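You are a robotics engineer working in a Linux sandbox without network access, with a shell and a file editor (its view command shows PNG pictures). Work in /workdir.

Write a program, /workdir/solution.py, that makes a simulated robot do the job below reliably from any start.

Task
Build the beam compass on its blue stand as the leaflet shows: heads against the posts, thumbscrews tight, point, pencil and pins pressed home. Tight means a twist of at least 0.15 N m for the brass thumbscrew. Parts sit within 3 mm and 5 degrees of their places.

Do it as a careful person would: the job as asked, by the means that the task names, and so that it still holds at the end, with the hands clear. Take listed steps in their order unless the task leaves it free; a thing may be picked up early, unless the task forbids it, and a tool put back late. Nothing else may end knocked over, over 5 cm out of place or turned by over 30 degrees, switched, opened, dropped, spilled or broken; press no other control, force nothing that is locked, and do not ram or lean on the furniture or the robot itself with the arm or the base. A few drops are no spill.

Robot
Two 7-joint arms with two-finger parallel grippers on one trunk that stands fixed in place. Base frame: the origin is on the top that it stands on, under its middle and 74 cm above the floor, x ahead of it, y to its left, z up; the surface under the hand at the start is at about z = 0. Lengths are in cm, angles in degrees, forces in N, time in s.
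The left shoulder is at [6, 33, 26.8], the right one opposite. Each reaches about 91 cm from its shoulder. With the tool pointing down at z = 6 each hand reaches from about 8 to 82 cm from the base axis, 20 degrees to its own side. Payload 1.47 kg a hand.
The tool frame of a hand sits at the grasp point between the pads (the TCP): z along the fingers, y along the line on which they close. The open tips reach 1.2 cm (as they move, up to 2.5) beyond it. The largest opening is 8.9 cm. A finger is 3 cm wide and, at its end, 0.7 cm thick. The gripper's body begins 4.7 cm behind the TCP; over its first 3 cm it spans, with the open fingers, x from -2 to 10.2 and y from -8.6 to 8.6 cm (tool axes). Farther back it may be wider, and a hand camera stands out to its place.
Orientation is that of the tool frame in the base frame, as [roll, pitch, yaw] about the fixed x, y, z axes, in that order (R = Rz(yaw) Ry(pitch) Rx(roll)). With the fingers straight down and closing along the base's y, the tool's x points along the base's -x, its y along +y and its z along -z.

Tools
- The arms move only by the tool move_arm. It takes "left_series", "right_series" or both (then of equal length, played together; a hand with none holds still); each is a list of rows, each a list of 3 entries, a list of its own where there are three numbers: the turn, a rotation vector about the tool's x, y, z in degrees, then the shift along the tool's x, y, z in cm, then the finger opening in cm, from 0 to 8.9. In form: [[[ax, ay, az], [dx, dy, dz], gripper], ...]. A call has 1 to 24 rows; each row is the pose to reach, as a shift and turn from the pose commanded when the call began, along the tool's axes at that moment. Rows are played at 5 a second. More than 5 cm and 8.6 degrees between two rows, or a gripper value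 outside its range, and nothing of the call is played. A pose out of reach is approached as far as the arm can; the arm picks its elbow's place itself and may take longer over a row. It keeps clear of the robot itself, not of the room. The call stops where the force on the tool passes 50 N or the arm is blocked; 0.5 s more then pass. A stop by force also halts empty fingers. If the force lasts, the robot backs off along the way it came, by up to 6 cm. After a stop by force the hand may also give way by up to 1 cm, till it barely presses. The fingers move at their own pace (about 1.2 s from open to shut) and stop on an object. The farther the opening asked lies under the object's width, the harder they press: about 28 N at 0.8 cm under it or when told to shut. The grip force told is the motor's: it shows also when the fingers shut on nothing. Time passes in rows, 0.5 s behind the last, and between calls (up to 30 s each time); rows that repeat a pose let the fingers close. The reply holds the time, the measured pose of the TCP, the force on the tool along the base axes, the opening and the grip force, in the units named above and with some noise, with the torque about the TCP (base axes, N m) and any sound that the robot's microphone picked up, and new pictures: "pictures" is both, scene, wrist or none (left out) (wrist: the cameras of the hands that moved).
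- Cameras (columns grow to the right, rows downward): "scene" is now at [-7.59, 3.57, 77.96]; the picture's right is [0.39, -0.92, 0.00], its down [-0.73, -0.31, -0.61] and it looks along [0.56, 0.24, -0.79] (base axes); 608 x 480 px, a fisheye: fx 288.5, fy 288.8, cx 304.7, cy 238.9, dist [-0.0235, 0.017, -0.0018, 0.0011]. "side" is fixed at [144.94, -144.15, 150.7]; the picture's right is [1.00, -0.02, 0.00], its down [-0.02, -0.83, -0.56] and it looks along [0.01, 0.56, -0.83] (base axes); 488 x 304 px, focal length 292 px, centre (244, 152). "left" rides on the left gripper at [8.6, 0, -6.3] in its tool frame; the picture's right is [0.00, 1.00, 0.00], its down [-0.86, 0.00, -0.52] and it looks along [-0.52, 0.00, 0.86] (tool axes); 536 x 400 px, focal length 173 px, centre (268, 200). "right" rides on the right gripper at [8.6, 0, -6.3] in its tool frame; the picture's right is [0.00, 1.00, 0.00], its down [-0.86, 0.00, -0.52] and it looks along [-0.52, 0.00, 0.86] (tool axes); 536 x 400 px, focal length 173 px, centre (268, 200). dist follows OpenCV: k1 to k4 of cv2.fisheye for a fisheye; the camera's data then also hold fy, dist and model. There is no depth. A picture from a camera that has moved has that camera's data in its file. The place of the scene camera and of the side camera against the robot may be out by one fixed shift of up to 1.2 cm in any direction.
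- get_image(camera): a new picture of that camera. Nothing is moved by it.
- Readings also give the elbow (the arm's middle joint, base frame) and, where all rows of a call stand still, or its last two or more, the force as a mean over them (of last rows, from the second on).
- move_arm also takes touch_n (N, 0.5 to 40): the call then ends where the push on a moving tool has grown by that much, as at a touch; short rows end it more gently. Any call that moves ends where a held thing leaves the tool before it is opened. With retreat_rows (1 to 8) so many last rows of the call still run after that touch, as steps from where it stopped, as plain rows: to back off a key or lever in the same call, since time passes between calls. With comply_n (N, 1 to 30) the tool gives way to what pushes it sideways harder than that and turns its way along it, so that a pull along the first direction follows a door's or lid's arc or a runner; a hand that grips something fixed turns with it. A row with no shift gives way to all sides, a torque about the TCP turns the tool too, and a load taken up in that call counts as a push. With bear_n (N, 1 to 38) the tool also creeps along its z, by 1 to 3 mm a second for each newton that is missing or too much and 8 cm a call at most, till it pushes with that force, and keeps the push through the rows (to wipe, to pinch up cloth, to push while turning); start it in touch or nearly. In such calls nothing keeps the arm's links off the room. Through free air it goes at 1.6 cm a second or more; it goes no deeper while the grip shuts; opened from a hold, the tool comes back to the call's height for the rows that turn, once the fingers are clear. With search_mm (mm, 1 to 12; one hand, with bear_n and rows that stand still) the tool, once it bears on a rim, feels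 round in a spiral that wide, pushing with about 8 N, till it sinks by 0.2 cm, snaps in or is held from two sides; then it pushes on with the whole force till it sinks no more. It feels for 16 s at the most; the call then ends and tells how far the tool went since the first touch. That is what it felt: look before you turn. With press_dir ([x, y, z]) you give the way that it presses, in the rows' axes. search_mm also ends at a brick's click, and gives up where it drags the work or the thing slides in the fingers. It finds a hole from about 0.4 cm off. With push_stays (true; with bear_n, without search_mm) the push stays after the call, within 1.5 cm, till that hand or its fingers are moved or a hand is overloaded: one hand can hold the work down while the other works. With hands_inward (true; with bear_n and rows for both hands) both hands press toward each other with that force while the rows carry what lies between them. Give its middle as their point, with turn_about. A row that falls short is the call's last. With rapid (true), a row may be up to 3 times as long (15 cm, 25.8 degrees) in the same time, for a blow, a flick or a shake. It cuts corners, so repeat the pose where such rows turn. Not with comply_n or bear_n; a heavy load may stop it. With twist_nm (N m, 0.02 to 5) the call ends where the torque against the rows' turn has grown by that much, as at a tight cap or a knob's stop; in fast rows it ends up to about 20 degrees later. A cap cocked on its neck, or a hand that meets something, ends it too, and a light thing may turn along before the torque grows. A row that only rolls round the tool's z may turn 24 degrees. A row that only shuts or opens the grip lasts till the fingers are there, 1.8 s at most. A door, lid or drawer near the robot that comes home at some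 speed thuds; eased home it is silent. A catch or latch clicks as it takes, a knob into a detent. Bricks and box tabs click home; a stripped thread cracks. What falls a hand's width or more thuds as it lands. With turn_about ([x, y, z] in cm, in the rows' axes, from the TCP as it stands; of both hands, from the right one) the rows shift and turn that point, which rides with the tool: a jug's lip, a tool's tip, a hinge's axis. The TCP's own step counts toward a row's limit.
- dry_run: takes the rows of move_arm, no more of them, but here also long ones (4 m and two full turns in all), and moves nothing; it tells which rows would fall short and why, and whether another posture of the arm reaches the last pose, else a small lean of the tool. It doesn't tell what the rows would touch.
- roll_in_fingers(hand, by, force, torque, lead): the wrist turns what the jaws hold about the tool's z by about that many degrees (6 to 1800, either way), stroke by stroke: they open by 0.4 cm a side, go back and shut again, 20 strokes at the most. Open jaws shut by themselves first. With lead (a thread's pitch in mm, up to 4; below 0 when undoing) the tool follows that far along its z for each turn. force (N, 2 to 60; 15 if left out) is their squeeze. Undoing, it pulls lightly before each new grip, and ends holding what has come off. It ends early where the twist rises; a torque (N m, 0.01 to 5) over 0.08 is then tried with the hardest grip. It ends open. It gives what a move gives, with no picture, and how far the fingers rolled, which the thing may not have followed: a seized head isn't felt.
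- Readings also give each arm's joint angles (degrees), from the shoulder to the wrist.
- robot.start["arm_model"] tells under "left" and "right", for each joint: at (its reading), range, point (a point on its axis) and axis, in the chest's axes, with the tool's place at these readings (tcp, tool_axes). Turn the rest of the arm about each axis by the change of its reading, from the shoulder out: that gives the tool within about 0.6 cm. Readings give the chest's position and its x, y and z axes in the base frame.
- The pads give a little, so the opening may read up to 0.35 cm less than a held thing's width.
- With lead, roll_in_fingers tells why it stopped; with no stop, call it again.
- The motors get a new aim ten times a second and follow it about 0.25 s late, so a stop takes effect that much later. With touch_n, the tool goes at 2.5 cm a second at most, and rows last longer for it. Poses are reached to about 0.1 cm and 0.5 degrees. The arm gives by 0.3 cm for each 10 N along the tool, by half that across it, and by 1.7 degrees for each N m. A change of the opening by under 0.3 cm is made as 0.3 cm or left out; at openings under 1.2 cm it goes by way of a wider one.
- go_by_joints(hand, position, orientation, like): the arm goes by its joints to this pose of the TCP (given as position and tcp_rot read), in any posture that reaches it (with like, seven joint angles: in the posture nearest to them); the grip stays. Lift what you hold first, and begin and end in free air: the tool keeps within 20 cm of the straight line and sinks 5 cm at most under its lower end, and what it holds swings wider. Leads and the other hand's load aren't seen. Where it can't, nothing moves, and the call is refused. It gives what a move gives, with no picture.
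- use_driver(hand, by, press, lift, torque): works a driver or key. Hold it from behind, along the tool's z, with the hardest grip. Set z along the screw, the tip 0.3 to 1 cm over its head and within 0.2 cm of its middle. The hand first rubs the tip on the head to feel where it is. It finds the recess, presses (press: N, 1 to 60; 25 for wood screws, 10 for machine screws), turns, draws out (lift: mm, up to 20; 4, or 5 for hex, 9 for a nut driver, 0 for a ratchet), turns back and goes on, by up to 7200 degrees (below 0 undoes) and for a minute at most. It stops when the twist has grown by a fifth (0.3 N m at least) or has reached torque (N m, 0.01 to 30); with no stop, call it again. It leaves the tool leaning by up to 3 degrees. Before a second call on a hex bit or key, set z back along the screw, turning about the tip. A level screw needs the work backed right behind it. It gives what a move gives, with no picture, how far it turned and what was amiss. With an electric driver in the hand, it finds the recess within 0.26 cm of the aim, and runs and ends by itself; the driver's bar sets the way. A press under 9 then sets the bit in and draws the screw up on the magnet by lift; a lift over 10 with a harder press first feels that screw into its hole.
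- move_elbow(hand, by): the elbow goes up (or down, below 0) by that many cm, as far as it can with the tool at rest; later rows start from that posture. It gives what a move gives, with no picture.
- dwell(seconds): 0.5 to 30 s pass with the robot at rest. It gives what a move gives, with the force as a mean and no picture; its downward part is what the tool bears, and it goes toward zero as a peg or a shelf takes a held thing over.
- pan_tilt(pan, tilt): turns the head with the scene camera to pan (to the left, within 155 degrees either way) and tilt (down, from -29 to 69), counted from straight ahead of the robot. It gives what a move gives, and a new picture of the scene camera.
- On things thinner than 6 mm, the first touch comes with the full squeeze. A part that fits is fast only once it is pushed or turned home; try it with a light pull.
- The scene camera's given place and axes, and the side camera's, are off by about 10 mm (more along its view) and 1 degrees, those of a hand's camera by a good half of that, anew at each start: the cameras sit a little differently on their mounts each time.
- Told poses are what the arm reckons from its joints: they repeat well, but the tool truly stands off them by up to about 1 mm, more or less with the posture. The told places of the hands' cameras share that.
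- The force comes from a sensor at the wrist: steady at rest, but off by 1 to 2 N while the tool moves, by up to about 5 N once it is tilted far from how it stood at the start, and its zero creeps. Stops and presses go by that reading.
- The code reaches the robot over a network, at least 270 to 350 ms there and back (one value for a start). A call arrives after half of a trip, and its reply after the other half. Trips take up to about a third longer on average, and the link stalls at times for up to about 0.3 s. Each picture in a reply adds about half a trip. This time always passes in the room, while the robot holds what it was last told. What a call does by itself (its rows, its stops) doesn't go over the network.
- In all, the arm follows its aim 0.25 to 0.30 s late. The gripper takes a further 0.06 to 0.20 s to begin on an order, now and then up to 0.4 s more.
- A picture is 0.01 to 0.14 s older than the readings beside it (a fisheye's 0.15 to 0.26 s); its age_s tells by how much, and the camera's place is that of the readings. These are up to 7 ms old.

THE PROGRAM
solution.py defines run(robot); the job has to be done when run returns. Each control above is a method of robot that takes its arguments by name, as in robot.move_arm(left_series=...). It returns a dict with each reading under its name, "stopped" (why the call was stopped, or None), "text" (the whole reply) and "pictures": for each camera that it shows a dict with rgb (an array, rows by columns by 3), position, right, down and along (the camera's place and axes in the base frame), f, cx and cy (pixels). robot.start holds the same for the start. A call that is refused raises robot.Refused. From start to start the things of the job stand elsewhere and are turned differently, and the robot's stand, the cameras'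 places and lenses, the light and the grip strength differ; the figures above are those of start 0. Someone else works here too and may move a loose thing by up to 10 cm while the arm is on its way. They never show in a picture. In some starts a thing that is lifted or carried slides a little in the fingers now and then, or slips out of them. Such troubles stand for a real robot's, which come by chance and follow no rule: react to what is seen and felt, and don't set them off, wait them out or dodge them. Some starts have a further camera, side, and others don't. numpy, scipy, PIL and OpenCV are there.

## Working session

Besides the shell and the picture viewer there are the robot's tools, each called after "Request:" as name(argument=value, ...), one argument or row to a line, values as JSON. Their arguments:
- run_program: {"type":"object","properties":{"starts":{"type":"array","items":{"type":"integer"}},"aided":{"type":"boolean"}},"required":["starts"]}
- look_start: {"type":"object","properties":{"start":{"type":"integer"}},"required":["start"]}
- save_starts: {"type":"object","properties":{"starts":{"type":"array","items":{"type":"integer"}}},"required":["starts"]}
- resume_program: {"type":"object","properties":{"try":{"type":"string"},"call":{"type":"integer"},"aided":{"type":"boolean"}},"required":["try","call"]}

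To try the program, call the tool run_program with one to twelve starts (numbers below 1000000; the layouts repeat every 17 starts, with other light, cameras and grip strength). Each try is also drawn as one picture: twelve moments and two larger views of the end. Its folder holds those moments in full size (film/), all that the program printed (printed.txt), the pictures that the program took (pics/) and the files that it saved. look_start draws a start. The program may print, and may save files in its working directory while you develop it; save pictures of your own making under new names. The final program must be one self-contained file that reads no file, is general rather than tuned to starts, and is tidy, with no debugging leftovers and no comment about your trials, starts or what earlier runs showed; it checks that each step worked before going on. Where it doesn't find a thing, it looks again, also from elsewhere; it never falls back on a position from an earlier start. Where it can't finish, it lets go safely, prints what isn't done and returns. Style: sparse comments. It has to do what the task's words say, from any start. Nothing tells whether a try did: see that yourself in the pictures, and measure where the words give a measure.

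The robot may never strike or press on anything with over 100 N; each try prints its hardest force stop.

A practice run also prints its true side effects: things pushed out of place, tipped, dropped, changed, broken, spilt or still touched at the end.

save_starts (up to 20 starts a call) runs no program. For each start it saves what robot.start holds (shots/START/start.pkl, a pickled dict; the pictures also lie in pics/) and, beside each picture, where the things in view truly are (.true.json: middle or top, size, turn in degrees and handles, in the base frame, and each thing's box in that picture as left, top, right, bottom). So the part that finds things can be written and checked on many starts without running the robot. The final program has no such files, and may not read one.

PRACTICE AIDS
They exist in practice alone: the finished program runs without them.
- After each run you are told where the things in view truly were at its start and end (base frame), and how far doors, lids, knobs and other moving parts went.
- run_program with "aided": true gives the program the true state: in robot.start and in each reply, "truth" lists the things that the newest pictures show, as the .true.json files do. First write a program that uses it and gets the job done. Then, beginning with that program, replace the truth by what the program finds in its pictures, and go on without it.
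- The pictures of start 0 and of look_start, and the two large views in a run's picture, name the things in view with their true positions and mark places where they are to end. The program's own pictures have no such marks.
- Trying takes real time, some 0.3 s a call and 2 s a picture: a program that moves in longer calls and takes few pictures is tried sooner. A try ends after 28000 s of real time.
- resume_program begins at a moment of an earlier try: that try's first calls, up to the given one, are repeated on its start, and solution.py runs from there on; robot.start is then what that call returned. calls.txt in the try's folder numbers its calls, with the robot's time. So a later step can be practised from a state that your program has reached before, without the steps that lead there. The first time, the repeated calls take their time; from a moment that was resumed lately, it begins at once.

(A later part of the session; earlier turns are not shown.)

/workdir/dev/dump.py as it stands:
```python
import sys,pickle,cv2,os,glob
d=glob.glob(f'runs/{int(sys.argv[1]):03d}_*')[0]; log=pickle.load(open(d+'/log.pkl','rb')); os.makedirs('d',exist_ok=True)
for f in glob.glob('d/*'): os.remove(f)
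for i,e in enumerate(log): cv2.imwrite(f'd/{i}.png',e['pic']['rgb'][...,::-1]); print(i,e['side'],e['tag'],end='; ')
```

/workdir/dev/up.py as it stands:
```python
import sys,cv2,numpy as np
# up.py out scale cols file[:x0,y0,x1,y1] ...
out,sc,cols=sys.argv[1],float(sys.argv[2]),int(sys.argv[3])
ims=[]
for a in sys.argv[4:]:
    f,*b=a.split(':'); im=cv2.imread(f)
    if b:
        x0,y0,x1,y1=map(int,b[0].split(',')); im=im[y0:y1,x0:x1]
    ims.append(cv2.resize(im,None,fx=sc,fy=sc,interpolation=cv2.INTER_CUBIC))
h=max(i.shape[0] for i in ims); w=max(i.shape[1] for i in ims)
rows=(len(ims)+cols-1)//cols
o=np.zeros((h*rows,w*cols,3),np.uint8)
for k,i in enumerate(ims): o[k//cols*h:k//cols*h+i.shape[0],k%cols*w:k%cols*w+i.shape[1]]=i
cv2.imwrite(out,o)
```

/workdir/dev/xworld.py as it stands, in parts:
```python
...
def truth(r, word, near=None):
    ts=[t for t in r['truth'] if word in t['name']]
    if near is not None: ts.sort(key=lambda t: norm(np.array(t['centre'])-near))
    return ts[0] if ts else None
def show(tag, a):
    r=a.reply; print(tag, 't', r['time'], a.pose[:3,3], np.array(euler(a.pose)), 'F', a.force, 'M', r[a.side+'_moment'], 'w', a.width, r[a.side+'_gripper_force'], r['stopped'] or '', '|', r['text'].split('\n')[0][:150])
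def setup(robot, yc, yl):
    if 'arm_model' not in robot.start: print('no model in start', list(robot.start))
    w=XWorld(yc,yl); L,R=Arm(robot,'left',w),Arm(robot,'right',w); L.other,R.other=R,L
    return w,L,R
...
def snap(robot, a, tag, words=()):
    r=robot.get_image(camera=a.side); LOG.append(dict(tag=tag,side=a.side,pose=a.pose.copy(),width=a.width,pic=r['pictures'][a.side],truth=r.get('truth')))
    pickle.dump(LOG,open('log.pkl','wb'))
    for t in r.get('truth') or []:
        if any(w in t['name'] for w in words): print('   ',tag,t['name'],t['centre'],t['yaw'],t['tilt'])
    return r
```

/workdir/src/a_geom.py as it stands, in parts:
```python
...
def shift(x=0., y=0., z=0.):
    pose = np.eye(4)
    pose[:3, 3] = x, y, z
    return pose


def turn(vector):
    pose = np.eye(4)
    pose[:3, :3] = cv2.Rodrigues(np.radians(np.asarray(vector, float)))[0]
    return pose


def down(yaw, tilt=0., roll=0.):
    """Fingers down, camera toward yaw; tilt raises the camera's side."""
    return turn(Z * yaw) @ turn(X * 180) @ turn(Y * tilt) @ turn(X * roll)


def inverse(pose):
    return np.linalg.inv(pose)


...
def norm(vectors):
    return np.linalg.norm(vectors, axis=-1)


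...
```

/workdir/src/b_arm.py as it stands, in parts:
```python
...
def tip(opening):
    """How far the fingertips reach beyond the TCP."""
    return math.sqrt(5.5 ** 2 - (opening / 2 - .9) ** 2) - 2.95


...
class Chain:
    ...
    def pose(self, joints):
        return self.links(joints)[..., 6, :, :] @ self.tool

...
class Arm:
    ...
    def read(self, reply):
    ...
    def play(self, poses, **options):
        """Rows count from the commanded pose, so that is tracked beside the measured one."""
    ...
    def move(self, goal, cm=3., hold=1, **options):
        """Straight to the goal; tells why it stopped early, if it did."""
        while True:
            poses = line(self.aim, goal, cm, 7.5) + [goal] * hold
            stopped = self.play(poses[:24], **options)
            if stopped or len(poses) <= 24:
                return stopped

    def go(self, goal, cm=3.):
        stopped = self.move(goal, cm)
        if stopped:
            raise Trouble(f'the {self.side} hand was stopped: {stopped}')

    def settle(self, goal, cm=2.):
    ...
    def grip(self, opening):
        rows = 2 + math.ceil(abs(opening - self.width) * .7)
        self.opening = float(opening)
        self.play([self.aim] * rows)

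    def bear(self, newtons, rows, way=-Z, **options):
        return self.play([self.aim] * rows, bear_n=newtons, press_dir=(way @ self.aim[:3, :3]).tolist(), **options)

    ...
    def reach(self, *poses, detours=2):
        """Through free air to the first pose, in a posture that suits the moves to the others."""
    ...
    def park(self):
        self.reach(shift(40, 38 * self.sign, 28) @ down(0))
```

Request:
resume_program(
  try="runs/010_start2",
  call=22,
  aided=true,
)

```text
start 2: the program ran to its end; ended at 65 s after 10 calls; force stops 0; side effects: none; picture: runs/011_start2/film.png
truly, at the start (base frame, cm): compass beam middle [54.0, 5.0, 2.7], turned 90.0 degrees; dark sliding head middle [31.6, -18.9, 2.7], turned 110.0 degrees; red sliding head middle [31.0, 30.6, 2.7], turned 92.0 degrees; brass thumbscrew middle [33.7, -33.5, 1.7], turned 166.0 degrees; steel centre point middle [48.5, -18.0, 4.9], turned 90.0 degrees; black stop pin middle [41.4, -32.3, 1.5], turned -144.0 degrees; brass thumbscrew middle [37.3, 41.5, 1.7], turned 75.0 degrees; blue pencil stub middle [48.6, 28.0, 4.9], turned 90.0 degrees; black stop pin middle [47.6, 42.3, 1.5], turned -176.0 degrees; compass stand middle [39.5, 5.0, 4.6], turned 90.0 degrees; compass leaflet middle [17.0, -1.1, 13.3], turned 91.0 degrees; compass board middle [44.5, 5.0, 2.2], turned 90.0 degrees
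truly, at the end (base frame, cm): compass beam middle [39.0, 5.0, 7.6], turned 90.0 degrees; dark sliding head middle [37.5, -16.8, 2.7], turned 110.0 degrees; red sliding head middle [31.0, 30.6, 2.7], turned 92.0 degrees; brass thumbscrew middle [33.7, -33.5, 1.7], turned 165.0 degrees; steel centre point middle [48.5, -18.0, 4.9], turned 90.0 degrees; black stop pin middle [41.4, -32.3, 1.5], turned -144.0 degrees; brass thumbscrew middle [37.3, 41.5, 1.7], turned 74.0 degrees; blue pencil stub middle [48.6, 28.0, 4.9], turned 90.0 degrees; black stop pin middle [47.6, 42.3, 1.5], turned -175.0 degrees; compass leaflet middle [17.0, -1.1, 13.3], turned 91.0 degrees; compass stand middle [39.5, 5.0, 4.6], turned 90.0 degrees; compass board middle [44.5, 5.0, 2.2], turned 90.0 degrees
at t 46.0 [ 31.87 -19.28   4.34] [179.8  -0.2 110.1] F [1.7 0.4 3.9] M [0.06, -0.08, 0.02] w 7.8 2.2  | time: 46.0
    at dark sliding head [33.5, -18.4, 2.7] 111.0 0
grip t 50.2 [ 31.83 -19.27   4.43] [180.   -0.1 110. ] F [0.9 0.3 5.6] M [0.05, -0.01, 0.0] w 3.24 18.4  | time: 50.2
time: 50.2
left_position: [40.02, 37.99, 28.03]
left_tcp_rot: [-180.0, 0.0, -0.1]
left_contact_force: [0.0, -0.1, 0.0]
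left_mean force: [0.1, -0.09, 0.1]
left_moment: [0.01, 0.0, -0.01]
left_width: 8.88
left_gripper_force: 0.1
left_joint angles: [78.2, -65.9, -53.2, 128.6, -47.9, 100.0, 38.6]
left_elbow: [4.91, 58.78, 41.61]
right_position: [31.83, -19.27, 4.43]
right_tcp_rot: [180.0, -0.1, 110.0]
right_contact_force: [0.9, 0.3, 5.6]
right_mean force: [0.71, 0.25, 5.21]
right_moment: [0.05, -0.01, 0.0]
right_width: 3.24
right_gripper_force: 18.4
right_joint angles: [93.0, -28.3, -74.8, 161.5, -48.9, 37.2, -47.5]
right_elbow: [11.69, -45.39, 53.31]
right joints allow a turn about the tool's z of: [250.0, -140.0]
chest position: [0.01, 0.0, 26.82]
chest axes: [[1.0, 0.0, 0.0001], [0.0, 1.0, 0.0], [-0.0001, 0.0, 1.0]]
head pan, tilt: [24.2, 40.3]
    g dark sliding head [33.4, -18.3, 3.0] 110.0 6
open t 53.9 [ 31.99 -19.17   4.76] [179.4  -0.  110. ] F [-1.1 -1.   8.8] M [0.09, -0.33, 0.01] w 8.67 0.1  | time: 53.9
    o dark sliding head [37.3, -16.9, 2.7] 110.0 0
shut t 60.0 [ 31.74 -19.27  10.28] [-179.9   -0.1  110. ] F [ 0.1 -0.1 -0.2] M [0.01, 0.02, 0.0] w 0.0 23.2  | time: 60.0
    o dark sliding head [37.5, -16.8, 2.7] 110.0 0
    o dark sliding head [37.5, -16.8, 2.7] 110.0 0
```

```bash
cd /workdir; python3 dev/dump.py 11; python3 dev/up.py v/a.png 1.2 3 d/{0,1,2,3,4}.png
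```

```text
0 right at; 1 right g; 2 right o; 3 right o; 4 right o; 
```

View /workdir/v/a.png

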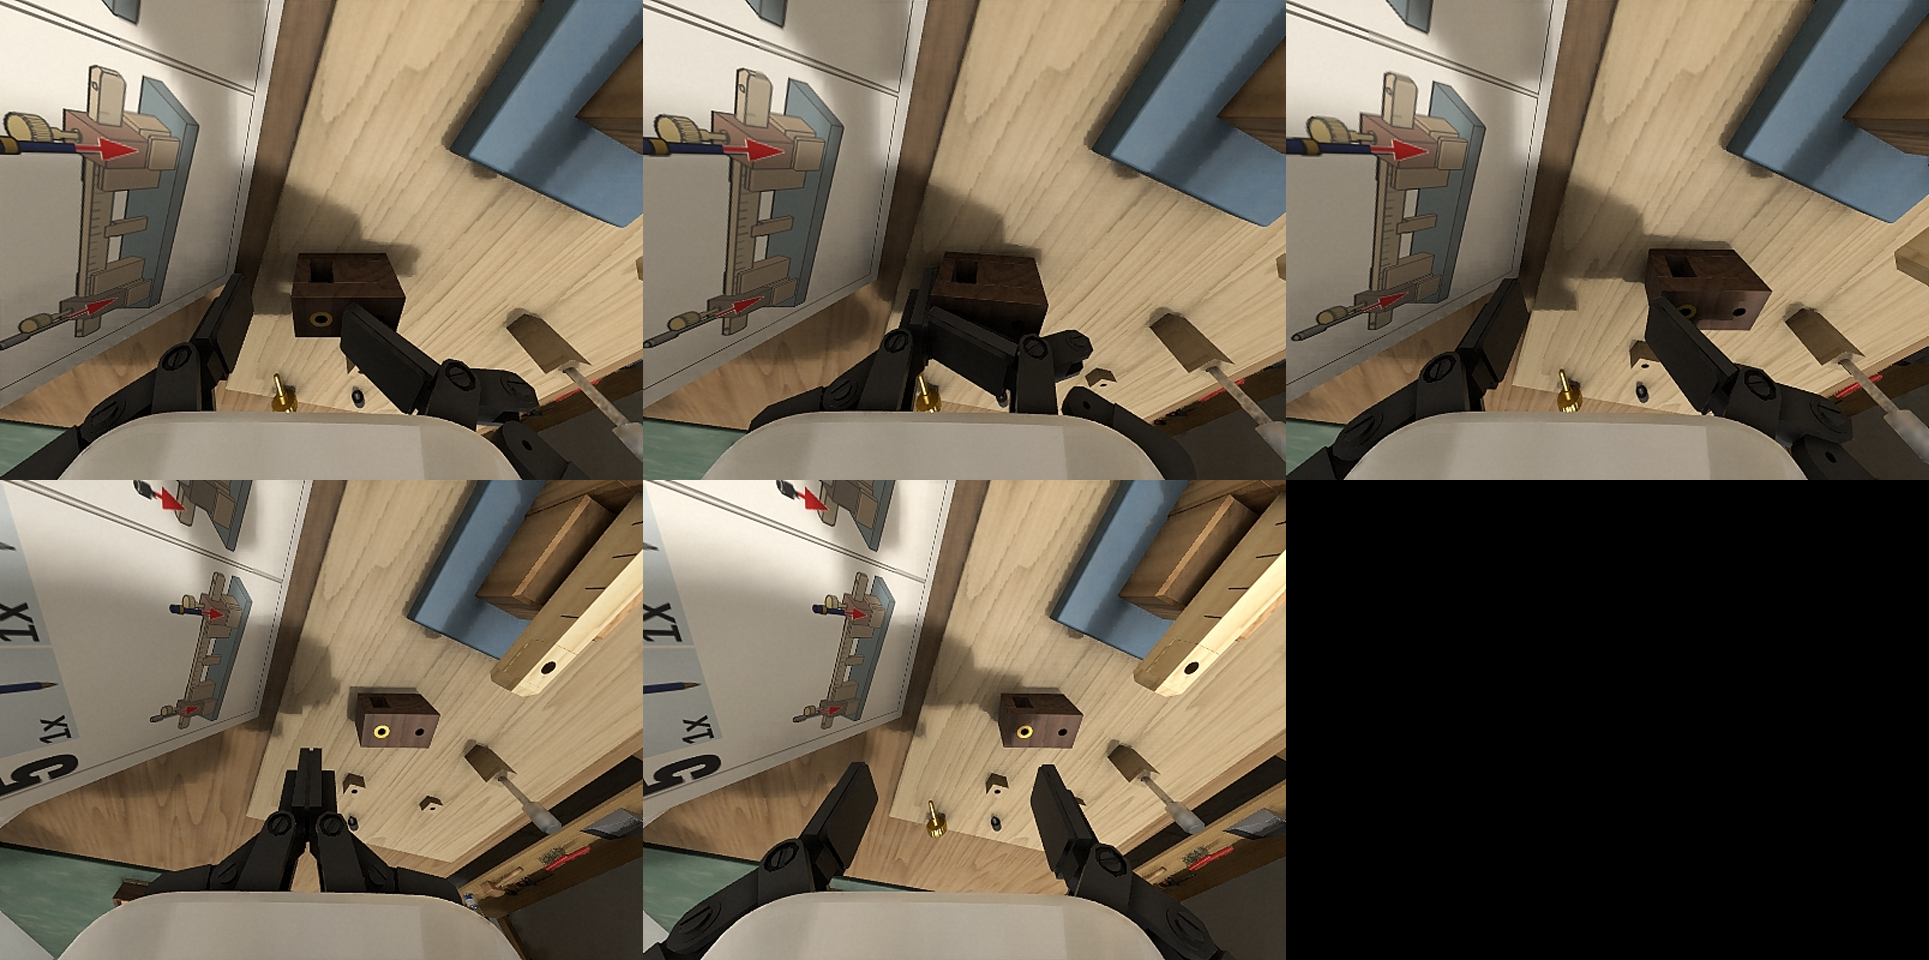

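```bash
cd /workdir; cat > dev/x4.py <<'E'
def run(robot):
    w,L,R=setup(robot,5,-1.1); S=w.S
    R.opening=7.5; show('at',R); p=R.pose.copy()
    for k in (2,4,6,7,8):
        R.go(shift(z=-k)@p); show('d',R); snap(robot,R,'at',['dark'])
E
cat src/a_geom.py src/b_arm.py dev/xworld.py dev/x4.py > solution.py
```

```text
(no output)
```

Request:
resume_program(
  try="runs/010_start2",
  call=19,
  aided=true,
)

```text
start 2: the program ran to its end; ended at 50 s after 10 calls; force stops 0; side effects: none; picture: runs/012_start2/film.png
truly, at the start (base frame, cm): compass beam middle [54.0, 5.0, 2.7], turned 90.0 degrees; dark sliding head middle [31.6, -18.9, 2.7], turned 110.0 degrees; red sliding head middle [31.0, 30.6, 2.7], turned 92.0 degrees; brass thumbscrew middle [33.7, -33.5, 1.7], turned 166.0 degrees; steel centre point middle [48.5, -18.0, 4.9], turned 90.0 degrees; black stop pin middle [41.4, -32.3, 1.5], turned -144.0 degrees; brass thumbscrew middle [37.3, 41.5, 1.7], turned 75.0 degrees; blue pencil stub middle [48.6, 28.0, 4.9], turned 90.0 degrees; black stop pin middle [47.6, 42.3, 1.5], turned -176.0 degrees; compass stand middle [39.5, 5.0, 4.6], turned 90.0 degrees; compass leaflet middle [17.0, -1.1, 13.3], turned 91.0 degrees; compass board middle [44.5, 5.0, 2.2], turned 90.0 degrees
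truly, at the end (base frame, cm): compass beam middle [39.0, 5.0, 7.6], turned 90.0 degrees; dark sliding head middle [38.8, -16.6, 2.7], turned 110.0 degrees; red sliding head middle [31.0, 30.6, 2.7], turned 92.0 degrees; brass thumbscrew middle [33.7, -33.5, 1.7], turned 166.0 degrees; steel centre point middle [48.5, -18.0, 4.9], turned 90.0 degrees; black stop pin middle [41.4, -32.3, 1.5], turned -144.0 degrees; brass thumbscrew middle [37.3, 41.5, 1.7], turned 75.0 degrees; blue pencil stub middle [48.6, 28.0, 4.9], turned 90.0 degrees; black stop pin middle [47.6, 42.3, 1.5], turned -176.0 degrees; compass leaflet middle [17.0, -1.1, 13.3], turned 91.0 degrees; compass stand middle [39.5, 5.0, 4.6], turned 90.0 degrees; compass board middle [44.5, 5.0, 2.2], turned 90.0 degrees
at t 41.3 [ 31.77 -19.21  14.24] [179.9   0.3 110.1] F [-0.1 -0.1 -0.2] M [0.0, -0.01, 0.01] w 7.53 0.1  | taken
d t 42.7 [ 31.8  -19.31  12.25] [-180.     0.3  110.1] F [-0.2  0.2 -0.1] M [-0.03, -0.03, 0.01] w 7.53 0.0  | time: 42.7
    at dark sliding head [31.6, -18.9, 2.7] 110.0 0
d t 44.5 [ 31.74 -19.23  10.28] [179.9   0.3 110.1] F [-0.2 -0.5  0.2] M [0.06, -0.02, 0.01] w 7.53 0.2  | time: 44.5
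    at dark sliding head [38.8, -16.6, 2.7] 110.0 0
d t 46.2 [ 31.76 -19.24   8.24] [-180.     0.3  110.1] F [-0.1 -0.1  0.1] M [0.01, -0.02, 0.01] w 7.53 0.2  | time: 46.2
    at dark sliding head [38.8, -16.6, 2.7] 110.0 0
d t 48.0 [ 31.79 -19.22   7.28] [179.9   0.3 110.1] F [-0.1 -0.4  0.4] M [0.05, -0.03, 0.01] w 7.53 0.1  | time: 48.0
    at dark sliding head [38.8, -16.6, 2.7] 110.0 0
d t 49.7 [ 31.74 -19.24   6.21] [179.9   0.3 110.1] F [-0.3 -0.1 -0.2] M [0.0, -0.05, 0.01] w 7.53 0.0  | time: 49.7
    at dark sliding head [38.8, -16.6, 2.7] 110.0 0
```

```bash
cd /workdir; grep -n "12[0-9]\.[0-9] s" runs/010_start2/calls.txt; cat > dev/x4.py <<'E'
def run(robot):
    w,L,R=setup(robot,5,-1.1); S=w.S
    a=L; a.opening=0.; show('at',a); p=a.pose.copy()
    for k in range(1,16):
        a.play([shift(y=-.1)@a.aim]*2); show('s',a)
        if abs(a.force[1])>14: break
    snap(robot,a,'s',['red','beam','stand'])
    for k in range(8):
        st=a.move(shift(y=-1)@a.aim,cm=.25,hold=0,touch_n=12,comply_n=2); show('slide',a)
        if st: break
    snap(robot,a,'s',['red','beam','stand'])
E
cat src/a_geom.py src/b_arm.py dev/xworld.py dev/x4.py > solution.py; python3 - <<'E'
s=open('/workdir/dev/xworld.py').read()
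s=s.replace("r['stopped'] or '', '|', r['text'].split('\\n')[0][:150])","(r['stopped'] or '')[:75], *[l[:200] for l in r['text'].split('\\n') if not l.startswith(('time','left','right','chest','head','stopped','taken'))])")
open('/workdir/dev/xworld.py','w').write(s)
E
cat src/a_geom.py src/b_arm.py dev/xworld.py dev/x4.py > solution.py
```

```text
59:59 121.2 s move_arm
60:60 123.3 s move_arm
61:61 124.7 s move_arm
62:62 125.0 s get_image
63:63 127.2 s move_arm
64:64 128.9 s move_arm
65:65 129.2 s get_image
```

Request:
resume_program(
  try="runs/010_start2",
  call=61,
  aided=true,
)

```text
start 2: the program ran to its end; ended at 156 s after 23 calls; force stops 0; side effects: bc beam is still touched; bc head1 is still touched; picture: runs/013_start2/film.png
truly, at the start (base frame, cm): compass beam middle [54.0, 5.0, 2.7], turned 90.0 degrees; dark sliding head middle [31.6, -18.9, 2.7], turned 110.0 degrees; red sliding head middle [31.0, 30.6, 2.7], turned 92.0 degrees; brass thumbscrew middle [33.7, -33.5, 1.7], turned 166.0 degrees; steel centre point middle [48.5, -18.0, 4.9], turned 90.0 degrees; black stop pin middle [41.4, -32.3, 1.5], turned -144.0 degrees; brass thumbscrew middle [37.3, 41.5, 1.7], turned 75.0 degrees; blue pencil stub middle [48.6, 28.0, 4.9], turned 90.0 degrees; black stop pin middle [47.6, 42.3, 1.5], turned -176.0 degrees; compass stand middle [39.5, 5.0, 4.6], turned 90.0 degrees; compass leaflet middle [17.0, -1.1, 13.3], turned 91.0 degrees; compass board middle [44.5, 5.0, 2.2], turned 90.0 degrees
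truly, at the end (base frame, cm): compass beam middle [39.2, 5.1, 7.6], turned 90.0 degrees; dark sliding head middle [33.5, -18.3, 2.7], turned 110.0 degrees; red sliding head middle [40.3, 15.5, 7.7], turned 90.0 degrees; brass thumbscrew middle [33.7, -33.5, 1.7], turned 165.0 degrees; brass thumbscrew middle [37.3, 41.5, 1.7], turned 75.0 degrees; black stop pin middle [47.6, 42.3, 1.5], turned -175.0 degrees; compass stand middle [39.7, 5.1, 4.6], turned 90.0 degrees; compass board middle [44.5, 5.0, 2.2], turned 90.0 degrees; compass leaflet middle [17.0, -1.1, 13.3], turned 91.0 degrees
0.3 -89.8] F [ 0.1  0.1 -0.2] M [-0.02, 0.01, 0.0] w 5.28 27.3 
s t 127.2 [40.31 22.32  9.38] [179.9   0.3 -89.8] F [ 0.8  0.5 -0.1] M [-0.01, -0.03, 0.0] w 5.28 27.3 
s t 128.5 [40.31 22.32  9.38] [179.9   0.3 -89.8] F [1.1 0.6 0. ] M [0.0, -0.05, 0.01] w 5.28 27.0 
s t 129.7 [40.31 22.31  9.38] [179.9   0.5 -89.8] F [1.4 3.3 0.7] M [0.06, -0.03, -0.04] w 5.28 26.9 
s t 131.1 [40.32 22.04  9.38] [179.9   0.3 -89.8] F [ 0.9  0.3 -0.2] M [-0.02, -0.03, 0.0] w 5.28 27.5 
s t 132.4 [40.31 21.93  9.35] [179.8   0.3 -89.8] F [-0.1  0.  -0.4] M [0.01, -0.03, -0.01] w 5.28 26.8 
s t 133.6 [40.3  21.82  9.38] [179.9   0.3 -89.8] F [ 0.8  0.2 -0.1] M [-0.01, -0.01, 0.0] w 5.28 27.1 
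s t 134.9 [40.34 21.71  9.34] [179.8   0.3 -89.8] F [ 0.   0.1 -0.2] M [-0.01, 0.0, -0.01] w 5.28 27.3 
s t 136.2 [40.3  21.68  9.36] [179.9   0.3 -89.7] F [ 1.6  0.6 -0.2] M [-0.01, -0.07, 0.02] w 5.28 27.5 
s t 137.5 [40.29 21.57  9.37] [179.9   0.3 -89.7] F [ 2.4  1.1 -0.1] M [0.01, -0.04, 0.03] w 5.28 27.1 
s t 138.8 [40.3  21.47  9.37] [179.9   0.3 -89.7] F [2.6 0.9 0.2] M [0.03, -0.03, 0.03] w 5.28 27.6 
s t 140.0 [40.29 21.32  9.36] [179.9   0.3 -89.8] F [1.6 0.6 0. ] M [0.01, -0.04, 0.02] w 5.28 26.6 
s t 141.3 [40.3  21.2   9.36] [179.9   0.3 -89.8] F [1.  0.4 0. ] M [-0.02, -0.03, 0.0] w 5.28 27.1 
s t 142.5 [40.35 21.13  9.35] [179.8   0.3 -89.8] F [-0.1  0.2 -0.2] M [-0.03, -0.01, -0.01] w 5.28 27.2 
s t 143.8 [40.31 21.1   9.36] [179.9   0.3 -89.7] F [ 1.7  0.7 -0.3] M [-0.01, -0.06, 0.02] w 5.28 26.5 
    s compass beam [39.1, 5.1, 7.6] 90.0 0
    s red sliding head [40.3, 20.7, 7.7] 90.0 0
    s compass stand [39.6, 5.1, 4.6] 90.0 0
slide t 146.2 [40.3  20.05  9.39] [179.8   0.3 -89.8] F [ 0.2  0.2 -0.4] M [-0.04, -0.02, 0.0] w 5.28 27.6 
slide t 148.1 [40.33 19.06  9.37] [179.8   0.3 -89.8] F [ 0.7  0.4 -0.1] M [-0.02, -0.01, 0.0] w 5.28 27.1 
slide t 150.0 [40.33 18.04  9.37] [179.9   0.3 -89.7] F [ 2.2  1.  -0.1] M [0.0, -0.06, 0.03] w 5.28 27.6 
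slide t 152.0 [40.34 17.    9.37] [179.8   0.3 -89.8] F [ 0.5 -0.1  0. ] M [-0.02, -0.01, 0.0] w 5.28 27.5 
slide t 153.6 [40.36 15.95  9.36] [179.9   0.3 -89.8] F [ 1.3  0.2 -0.1] M [-0.04, -0.03, 0.02] w 5.28 27.5 
slide t 155.3 [40.37 15.91  9.34] [179.7   0.8 -89.8] F [0.6 0.5 0.1] M [-0.05, -0.03, 0.0] w 5.28 27.4 stopped in row 5 (left hand): the force on the tool changed by as much as w
    s compass beam [39.2, 5.1, 7.6] 90.0 0
    s red sliding head [40.3, 15.5, 7.7] 90.0 1
    s compass stand [39.7, 5.1, 4.6] 90.0 0
```

```bash
cd /workdir; cat > dev/x3.py <<'E'
def hold(a,S):
    s=a.sign; at=S@shift(0,6.7*s,8.5+tip(0))@down(90*s)
    a.reach(shift(z=5)@at,at); a.grip(0); a.go(shift(z=.5)@at); a.move(shift(z=-.5)@at,cm=.15,hold=0,touch_n=3); show('holdtouch',a)
    a.bear(14,10,push_stays=True,comply_n=1); show('hold',a)
def run(robot):
    w,L,R=setup(robot,5,-1.1); S=w.S
    L.park(); R.park()
    g=shift(54,5,1.8+.3+2.53)@down(90); put=S@shift(0,0,6.7+.3+2.53)@down(90)
    R.reach(shift(z=10)@g, g, shift(z=10)@g, shift(z=5)@put, put); R.grip(4)
    R.settle(g); R.grip(0); R.go(shift(z=10)@g); R.settle(shift(z=2.2)@put)
    R.move(shift(z=-.6)@put,cm=.15,hold=0,touch_n=6,comply_n=1.5); show('touch',R); R.bear(6,10,comply_n=1); show('bear',R)
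    R.grip(4); R.go(shift(z=6)@put); snap(robot,R,'putup',['beam','stand'])
    for a,c,az in ((R,(31.6,-18.9),20),(L,(31.0,30.6),2)):
        s=a.sign
        G=shift(0,.4*s,1.2+2.25)@down(-90*s)
        end=S@shift(1.25,10.5*s,5.93); start=shift(0,8.2*s,0)@end
        for k in range(3):
            H=shift(*c,.9)@turn(Z*az)
            a.reach(shift(z=10)@H@G,H@G); a.grip(7.5); snap(robot,a,'overhead'); a.go(shift(z=4.5)@H@G); robot.dwell(seconds=1)
            t=truth(snap(robot,a,'near',['head']),'dark' if s<0 else 'red')
            if norm(np.array(t['centre'][:2])-c)<.3: break
            c,az=t['centre'][:2],t['yaw']-90; a.go(shift(z=10)@H@G)
        a.settle(H@G); snap(robot,a,'around'); a.grip(0); show('grip',a); a.go(shift(z=10)@H@G); snap(robot,a,'lifthead')
        a.reach(shift(z=6)@start@G,start@G,end@G); a.settle(start@G); show('start',a); snap(robot,a,'start',['head','beam'])
        hold(a.other,S)
        for k in range(6):
            st=a.move(shift(0,-s*.6,0)@end@G,cm=.3,hold=0,touch_n=6,comply_n=1.5); show('slide',a)
            if abs((inverse(end@G)@a.pose)[0,3])<.25: break
        snap(robot,a,'slid',['head','beam','stand'])
        a.grip(7.5); a.go(shift(z=8)@a.pose); snap(robot,a,'headup',['head','beam'])
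        a.other.go(shift(z=8)@a.other.pose); a.park(); a.other.park()
    snap(robot,R,'done',['head','beam','stand'])
E
cat src/a_geom.py src/b_arm.py dev/xworld.py dev/x3.py > solution.py
```

```text
(no output)
```

Request:
run_program(
  starts=[2],
  aided=true,
)

```text
start 2: the program ran to its end; ended at 159 s after 80 calls; force stops 0; side effects: none; picture: runs/014_start2/film.png
truly, at the start (base frame, cm): compass beam middle [54.0, 5.0, 2.7], turned 90.0 degrees; dark sliding head middle [31.6, -18.9, 2.7], turned 110.0 degrees; red sliding head middle [31.0, 30.6, 2.7], turned 92.0 degrees; brass thumbscrew middle [33.7, -33.5, 1.7], turned 166.0 degrees; steel centre point middle [48.5, -18.0, 4.9], turned 90.0 degrees; black stop pin middle [41.4, -32.3, 1.5], turned -144.0 degrees; brass thumbscrew middle [37.3, 41.5, 1.7], turned 75.0 degrees; blue pencil stub middle [48.6, 28.0, 4.9], turned 90.0 degrees; black stop pin middle [47.6, 42.3, 1.5], turned -176.0 degrees; compass stand middle [39.5, 5.0, 4.6], turned 90.0 degrees; compass leaflet middle [17.0, -1.1, 13.3], turned 91.0 degrees; compass board middle [44.5, 5.0, 2.2], turned 90.0 degrees
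truly, at the end (base frame, cm): compass beam middle [39.0, 5.0, 7.6], turned 90.0 degrees; dark sliding head middle [40.3, -9.4, 4.5], turned 87.0 degrees; red sliding head middle [40.3, 20.5, 7.6], turned 90.0 degrees; brass thumbscrew middle [33.7, -33.5, 1.7], turned 166.0 degrees; steel centre point middle [48.5, -17.9, 4.9], turned 90.0 degrees; black stop pin middle [41.4, -32.3, 1.5], turned -144.0 degrees; brass thumbscrew middle [37.3, 41.5, 1.7], turned 75.0 degrees; blue pencil stub middle [48.6, 28.0, 4.9], turned 90.0 degrees; black stop pin middle [47.6, 42.3, 1.5], turned -176.0 degrees; compass stand middle [39.5, 5.0, 4.6], turned 90.0 degrees; compass board middle [44.5, 5.0, 2.2], turned 90.0 degrees
ark sliding head [40.3, -9.4, 4.5] 87.0 0
    headup red sliding head [31.0, 30.6, 2.7] 92.0 0
    near dark sliding head [40.3, -9.4, 4.5] 87.0 0
    near red sliding head [31.0, 30.6, 2.7] 92.0 0
grip t 111.5 [31.   31.02  4.37] [-179.9   -0.   -88.1] F [0.3 0.1 0.4] M [-0.01, 0.03, 0.0] w 5.28 27.4 
start t 119.9 [40.21 24.07  9.4 ] [179.9   0.  -89.9] F [ 0.1 -0.2  0. ] M [0.04, 0.02, -0.01] w 5.28 27.7 
    start compass beam [39.0, 5.0, 7.6] 90.0 0
    start dark sliding head [40.3, -9.4, 4.5] 87.0 0
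    start red sliding head [40.2, 23.7, 7.7] 90.0 0
holdtouch t 131.5 [39.   -1.65 10.96] [-179.8    0.   -90.1] F [-0.9 -1.2  2.9] M [0.03, 0.0, 0.03] w 0.0 21.5 stopped in row 6 (right hand): the force on the tool changed by as much as 
hold t 134.4 [39.02 -1.63 10.94] [-179.8   -0.1  -90.1] F [-0.3 -1.2 14.3] M [0.11, -0.02, 0.01] w 0.0 22.3 
slide t 136.8 [40.24 22.45  9.38] [179.9   0.3 -89.9] F [ 0.3  0.  -0.2] M [-0.01, 0.0, 0.0] w 5.28 28.0 stopped in row 8 (left hand): the force on the tool changed by as much as w
slide t 138.1 [40.23 22.44  9.37] [179.8   0.6 -89.9] F [ 0.1 -0.1 -0.2] M [0.02, -0.01, 0.0] w 5.28 27.8 stopped in row 3 (left hand): the force on the tool changed by as much as w
slide t 140.4 [40.28 20.84  9.33] [179.7   0.8 -89.9] F [-0.1  0.2 -0.2] M [-0.03, -0.02, -0.01] w 5.28 27.4 stopped in row 8 (left hand): the force on the tool changed by as much as w
slide t 141.7 [40.26 20.83  9.33] [179.7   0.8 -89.9] F [0.2 0.6 0. ] M [-0.02, -0.01, -0.02] w 5.28 27.3 stopped in row 3 (left hand): the force on the tool changed by as much as w
slide t 143.0 [40.27 20.83  9.34] [179.7   0.8 -89.9] F [0.3 0.9 0. ] M [-0.03, 0.01, -0.01] w 5.28 27.2 stopped in row 3 (left hand): the force on the tool changed by as much as w
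slide t 144.4 [40.27 20.83  9.33] [179.7   0.8 -89.9] F [0.2 0.8 0. ] M [-0.01, -0.01, -0.01] w 5.28 27.1 stopped in row 2 (left hand): the force on the tool changed by as much as w
    slid compass beam [39.0, 5.0, 7.6] 90.0 0
    slid dark sliding head [40.3, -9.4, 4.5] 87.0 0
    slid red sliding head [40.3, 20.5, 7.7] 90.0 1
    slid compass stand [39.5, 5.0, 4.6] 90.0 0
    headup compass beam [39.0, 5.0, 7.6] 90.0 0
    headup dark sliding head [40.3, -9.4, 4.5] 87.0 0
    headup red sliding head [40.3, 20.5, 7.6] 90.0 2
    done compass beam [39.0, 5.0, 7.6] 90.0 0
    done dark sliding head [40.3, -9.4, 4.5] 87.0 0
    done red sliding head [40.3, 20.5, 7.6] 90.0 2
    done compass stand [39.5, 5.0, 4.6] 90.0 0
```

```bash
cd /workdir; cut -c1-150 runs/014_start2/printed.txt | head -28; python3 dev/dump.py 14; python3 dev/up.py v/a.png 2.2 3 d/{7,8,9,14,15,16}.png:130,130,400,330
```

```text
touch t 27.4 [38.99  4.96  9.76] [179.9  -0.   89.9] F [-0.2 -0.4  0.9] M [0.03, -0.01, 0.0] w 1.2 28.2 stopped in row 16 (right hand): the force on t
bear t 30.3 [39.01  4.97  9.77] [-180.   -0.   90.] F [-0.5 -0.6  4. ] M [0.4, 0.01, 0.01] w 1.2 27.8 
    putup compass beam [39.0, 5.0, 7.6] 90.0 0
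    putup compass stand [39.5, 5.0, 4.6] 90.0 0
    near dark sliding head [31.6, -18.9, 2.7] 110.0 0
    near red sliding head [31.0, 30.6, 2.7] 92.0 0
grip t 49.8 [ 31.71 -19.25   4.32] [-179.9   -0.1  110. ] F [0.  0.  0.3] M [0.03, 0.0, 0.0] w 5.28 27.6 
start t 55.6 [ 40.22 -14.16   9.38] [179.9  -0.2  90.2] F [ 0.1 -0.4 -0.3] M [0.06, 0.01, 0.01] w 5.28 27.1 
    start compass beam [39.0, 5.0, 7.6] 90.0 0
    start dark sliding head [40.3, -13.8, 5.7] 90.0 23
    start red sliding head [31.0, 30.6, 2.7] 92.0 0
holdtouch t 67.1 [39.06 11.68 10.94] [179.9   0.1  89.7] F [-0.3  0.3  1.5] M [0.01, 0.03, -0.02] w 0.0 22.5 stopped in row 6 (left hand): the force o
hold t 70.0 [38.95 11.71 10.91] [-180.     0.1   89.7] F [-0.1  0.6 16.2] M [0.04, 0.05, -0.04] w 0.0 22.0 
slide t 74.4 [40.25 -9.64  9.06] [-179.9    0.6   90.2] F [-1.1 -2.6 -0.8] M [-0.02, -0.01, 0.0] w 5.28 27.2 stopped in row 18 (right hand): the force
slide t 75.8 [40.25 -9.66  9.03] [-179.9    0.6   90.2] F [-0.6 -2.2 -1.1] M [0.03, -0.07, 0.01] w 5.28 27.3 stopped in row 3 (right hand): the force 
slide t 77.2 [40.28 -9.62  9.  ] [-179.8    0.9   90.1] F [-0.1 -1.7 -1.2] M [0.03, -0.04, 0.01] w 5.28 27.2 stopped in row 3 (right hand): the force 
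slide t 78.5 [40.29 -9.63  8.95] [-179.6    1.3   90.1] F [ 0.  -1.2 -1.3] M [0.05, -0.06, -0.01] w 5.28 27.2 stopped in row 3 (right hand): the force
slide t 79.8 [40.29 -9.63  8.93] [-179.4    1.6   90. ] F [ 0.1 -1.3 -1. ] M [0.06, -0.02, 0.01] w 5.28 26.7 stopped in row 3 (right hand): the force 
slide t 81.1 [40.31 -9.63  8.9 ] [-179.2    2.    89.9] F [-0.4 -1.1 -0.6] M [0.04, -0.04, 0.0] w 5.28 27.8 stopped in row 3 (right hand): the force o
    slid compass beam [39.0, 5.0, 7.9] 90.0 2
    slid dark sliding head [40.3, -9.4, 5.2] 90.0 25
    slid red sliding head [31.0, 30.6, 2.7] 92.0 0
    slid compass stand [39.5, 5.0, 4.6] 90.0 0
    headup compass beam [39.0, 5.0, 7.6] 90.0 0
    headup dark sliding head [40.3, -9.4, 4.5] 87.0 0
    headup red sliding head [31.0, 30.6, 2.7] 92.0 0
    near dark sliding head [40.3, -9.4, 4.5] 87.0 0
    near red sliding head [31.0, 30.6, 2.7] 92.0 0
0 right putup; 1 right overhead; 2 right near; 3 right around; 4 right lifthead; 5 right start; 6 right slid; 7 right headup; 8 left overhead; 9 left near; 10 left around; 11 left lifthead; 12 left start; 13 left slid; 14 left headup; 15 right done; [ WARN:0@0.039] global loadsave.cpp:275 findDecoder imread_('d/16.png'): can't open/read file: check file path/integrity
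Traceback (most recent call last):
  File "/workdir/dev/up.py", line 8, in <module>
    x0,y0,x1,y1=map(int,b[0].split(',')); im=im[y0:y1,x0:x1]
                                             ~~^^^^^^^^^^^^^
TypeError: 'NoneType' object is not subscriptable
```

View /workdir/v/a.png

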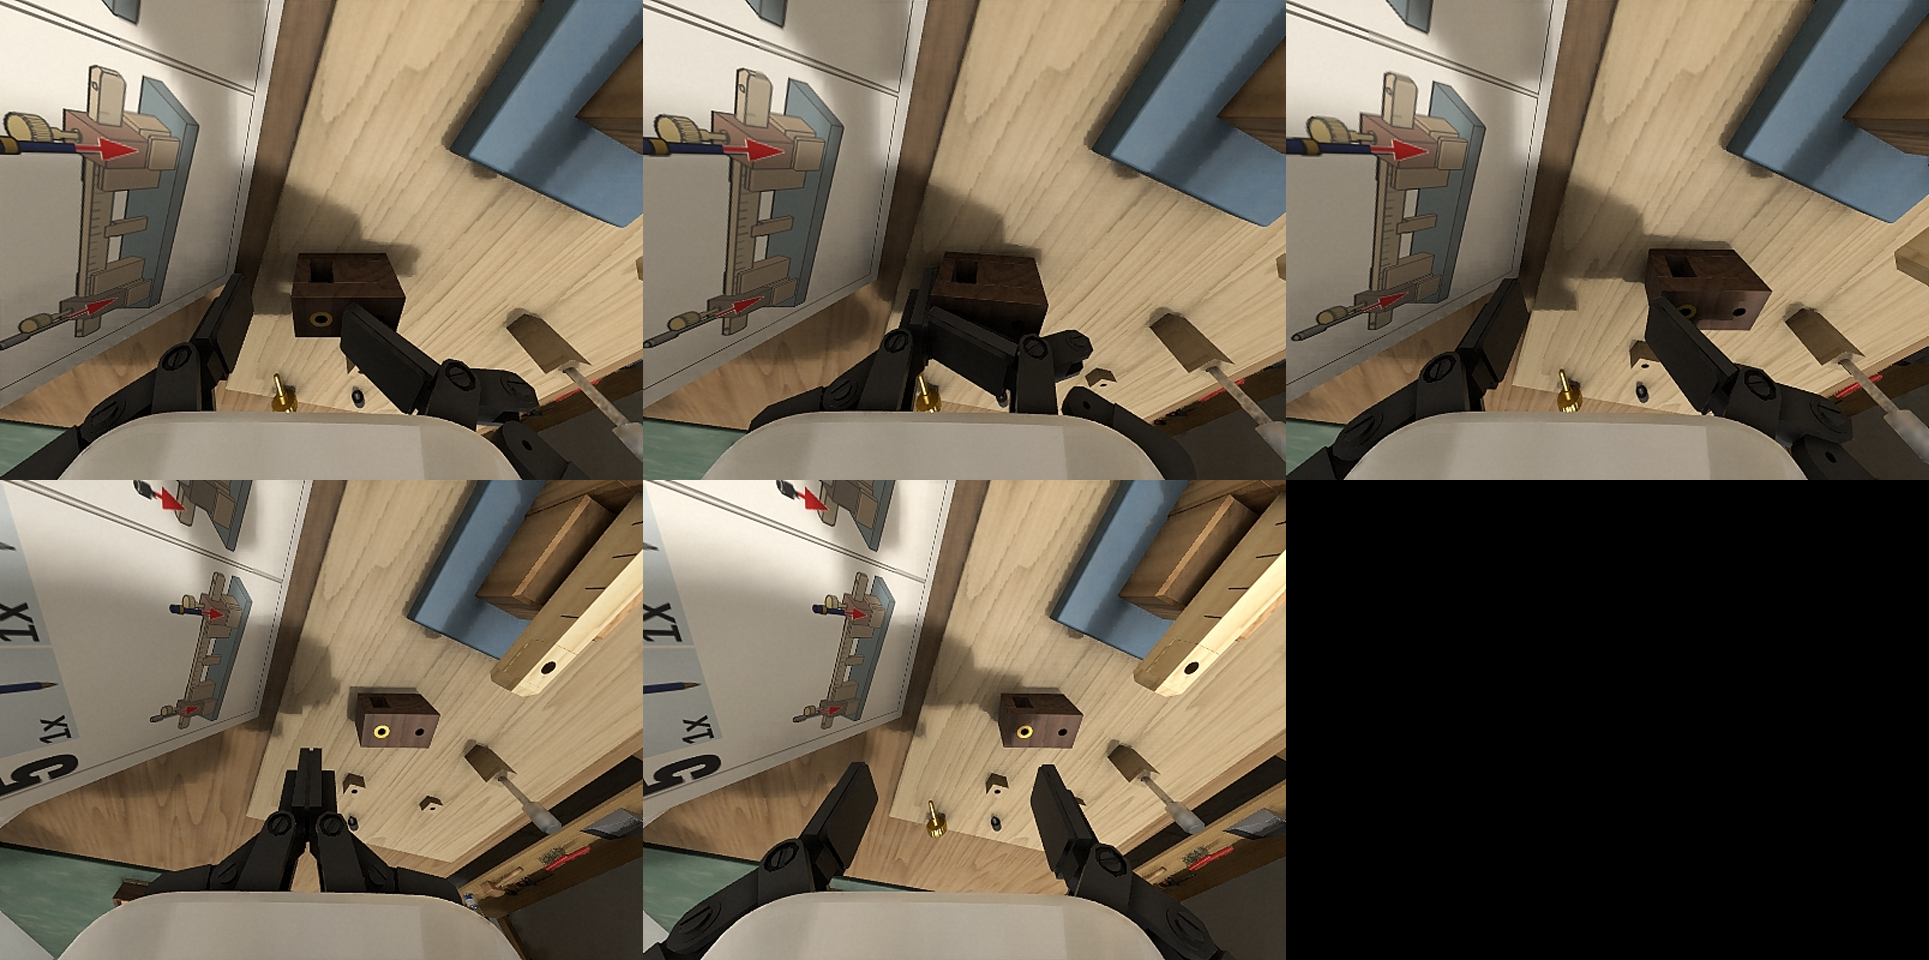

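```bash
cd /workdir; sed -i 's/f,\*b=a.split(\x27:\x27); im=cv2.imread(f)/f,*b=a.split(\x27:\x27); im=cv2.imread(f)\n    if im is None: continue/' dev/up.py; python3 dev/up.py v/a.png 2.2 3 d/{2,3,5,11,12,13}.png:130,130,400,330
```

```text
(no output)
```

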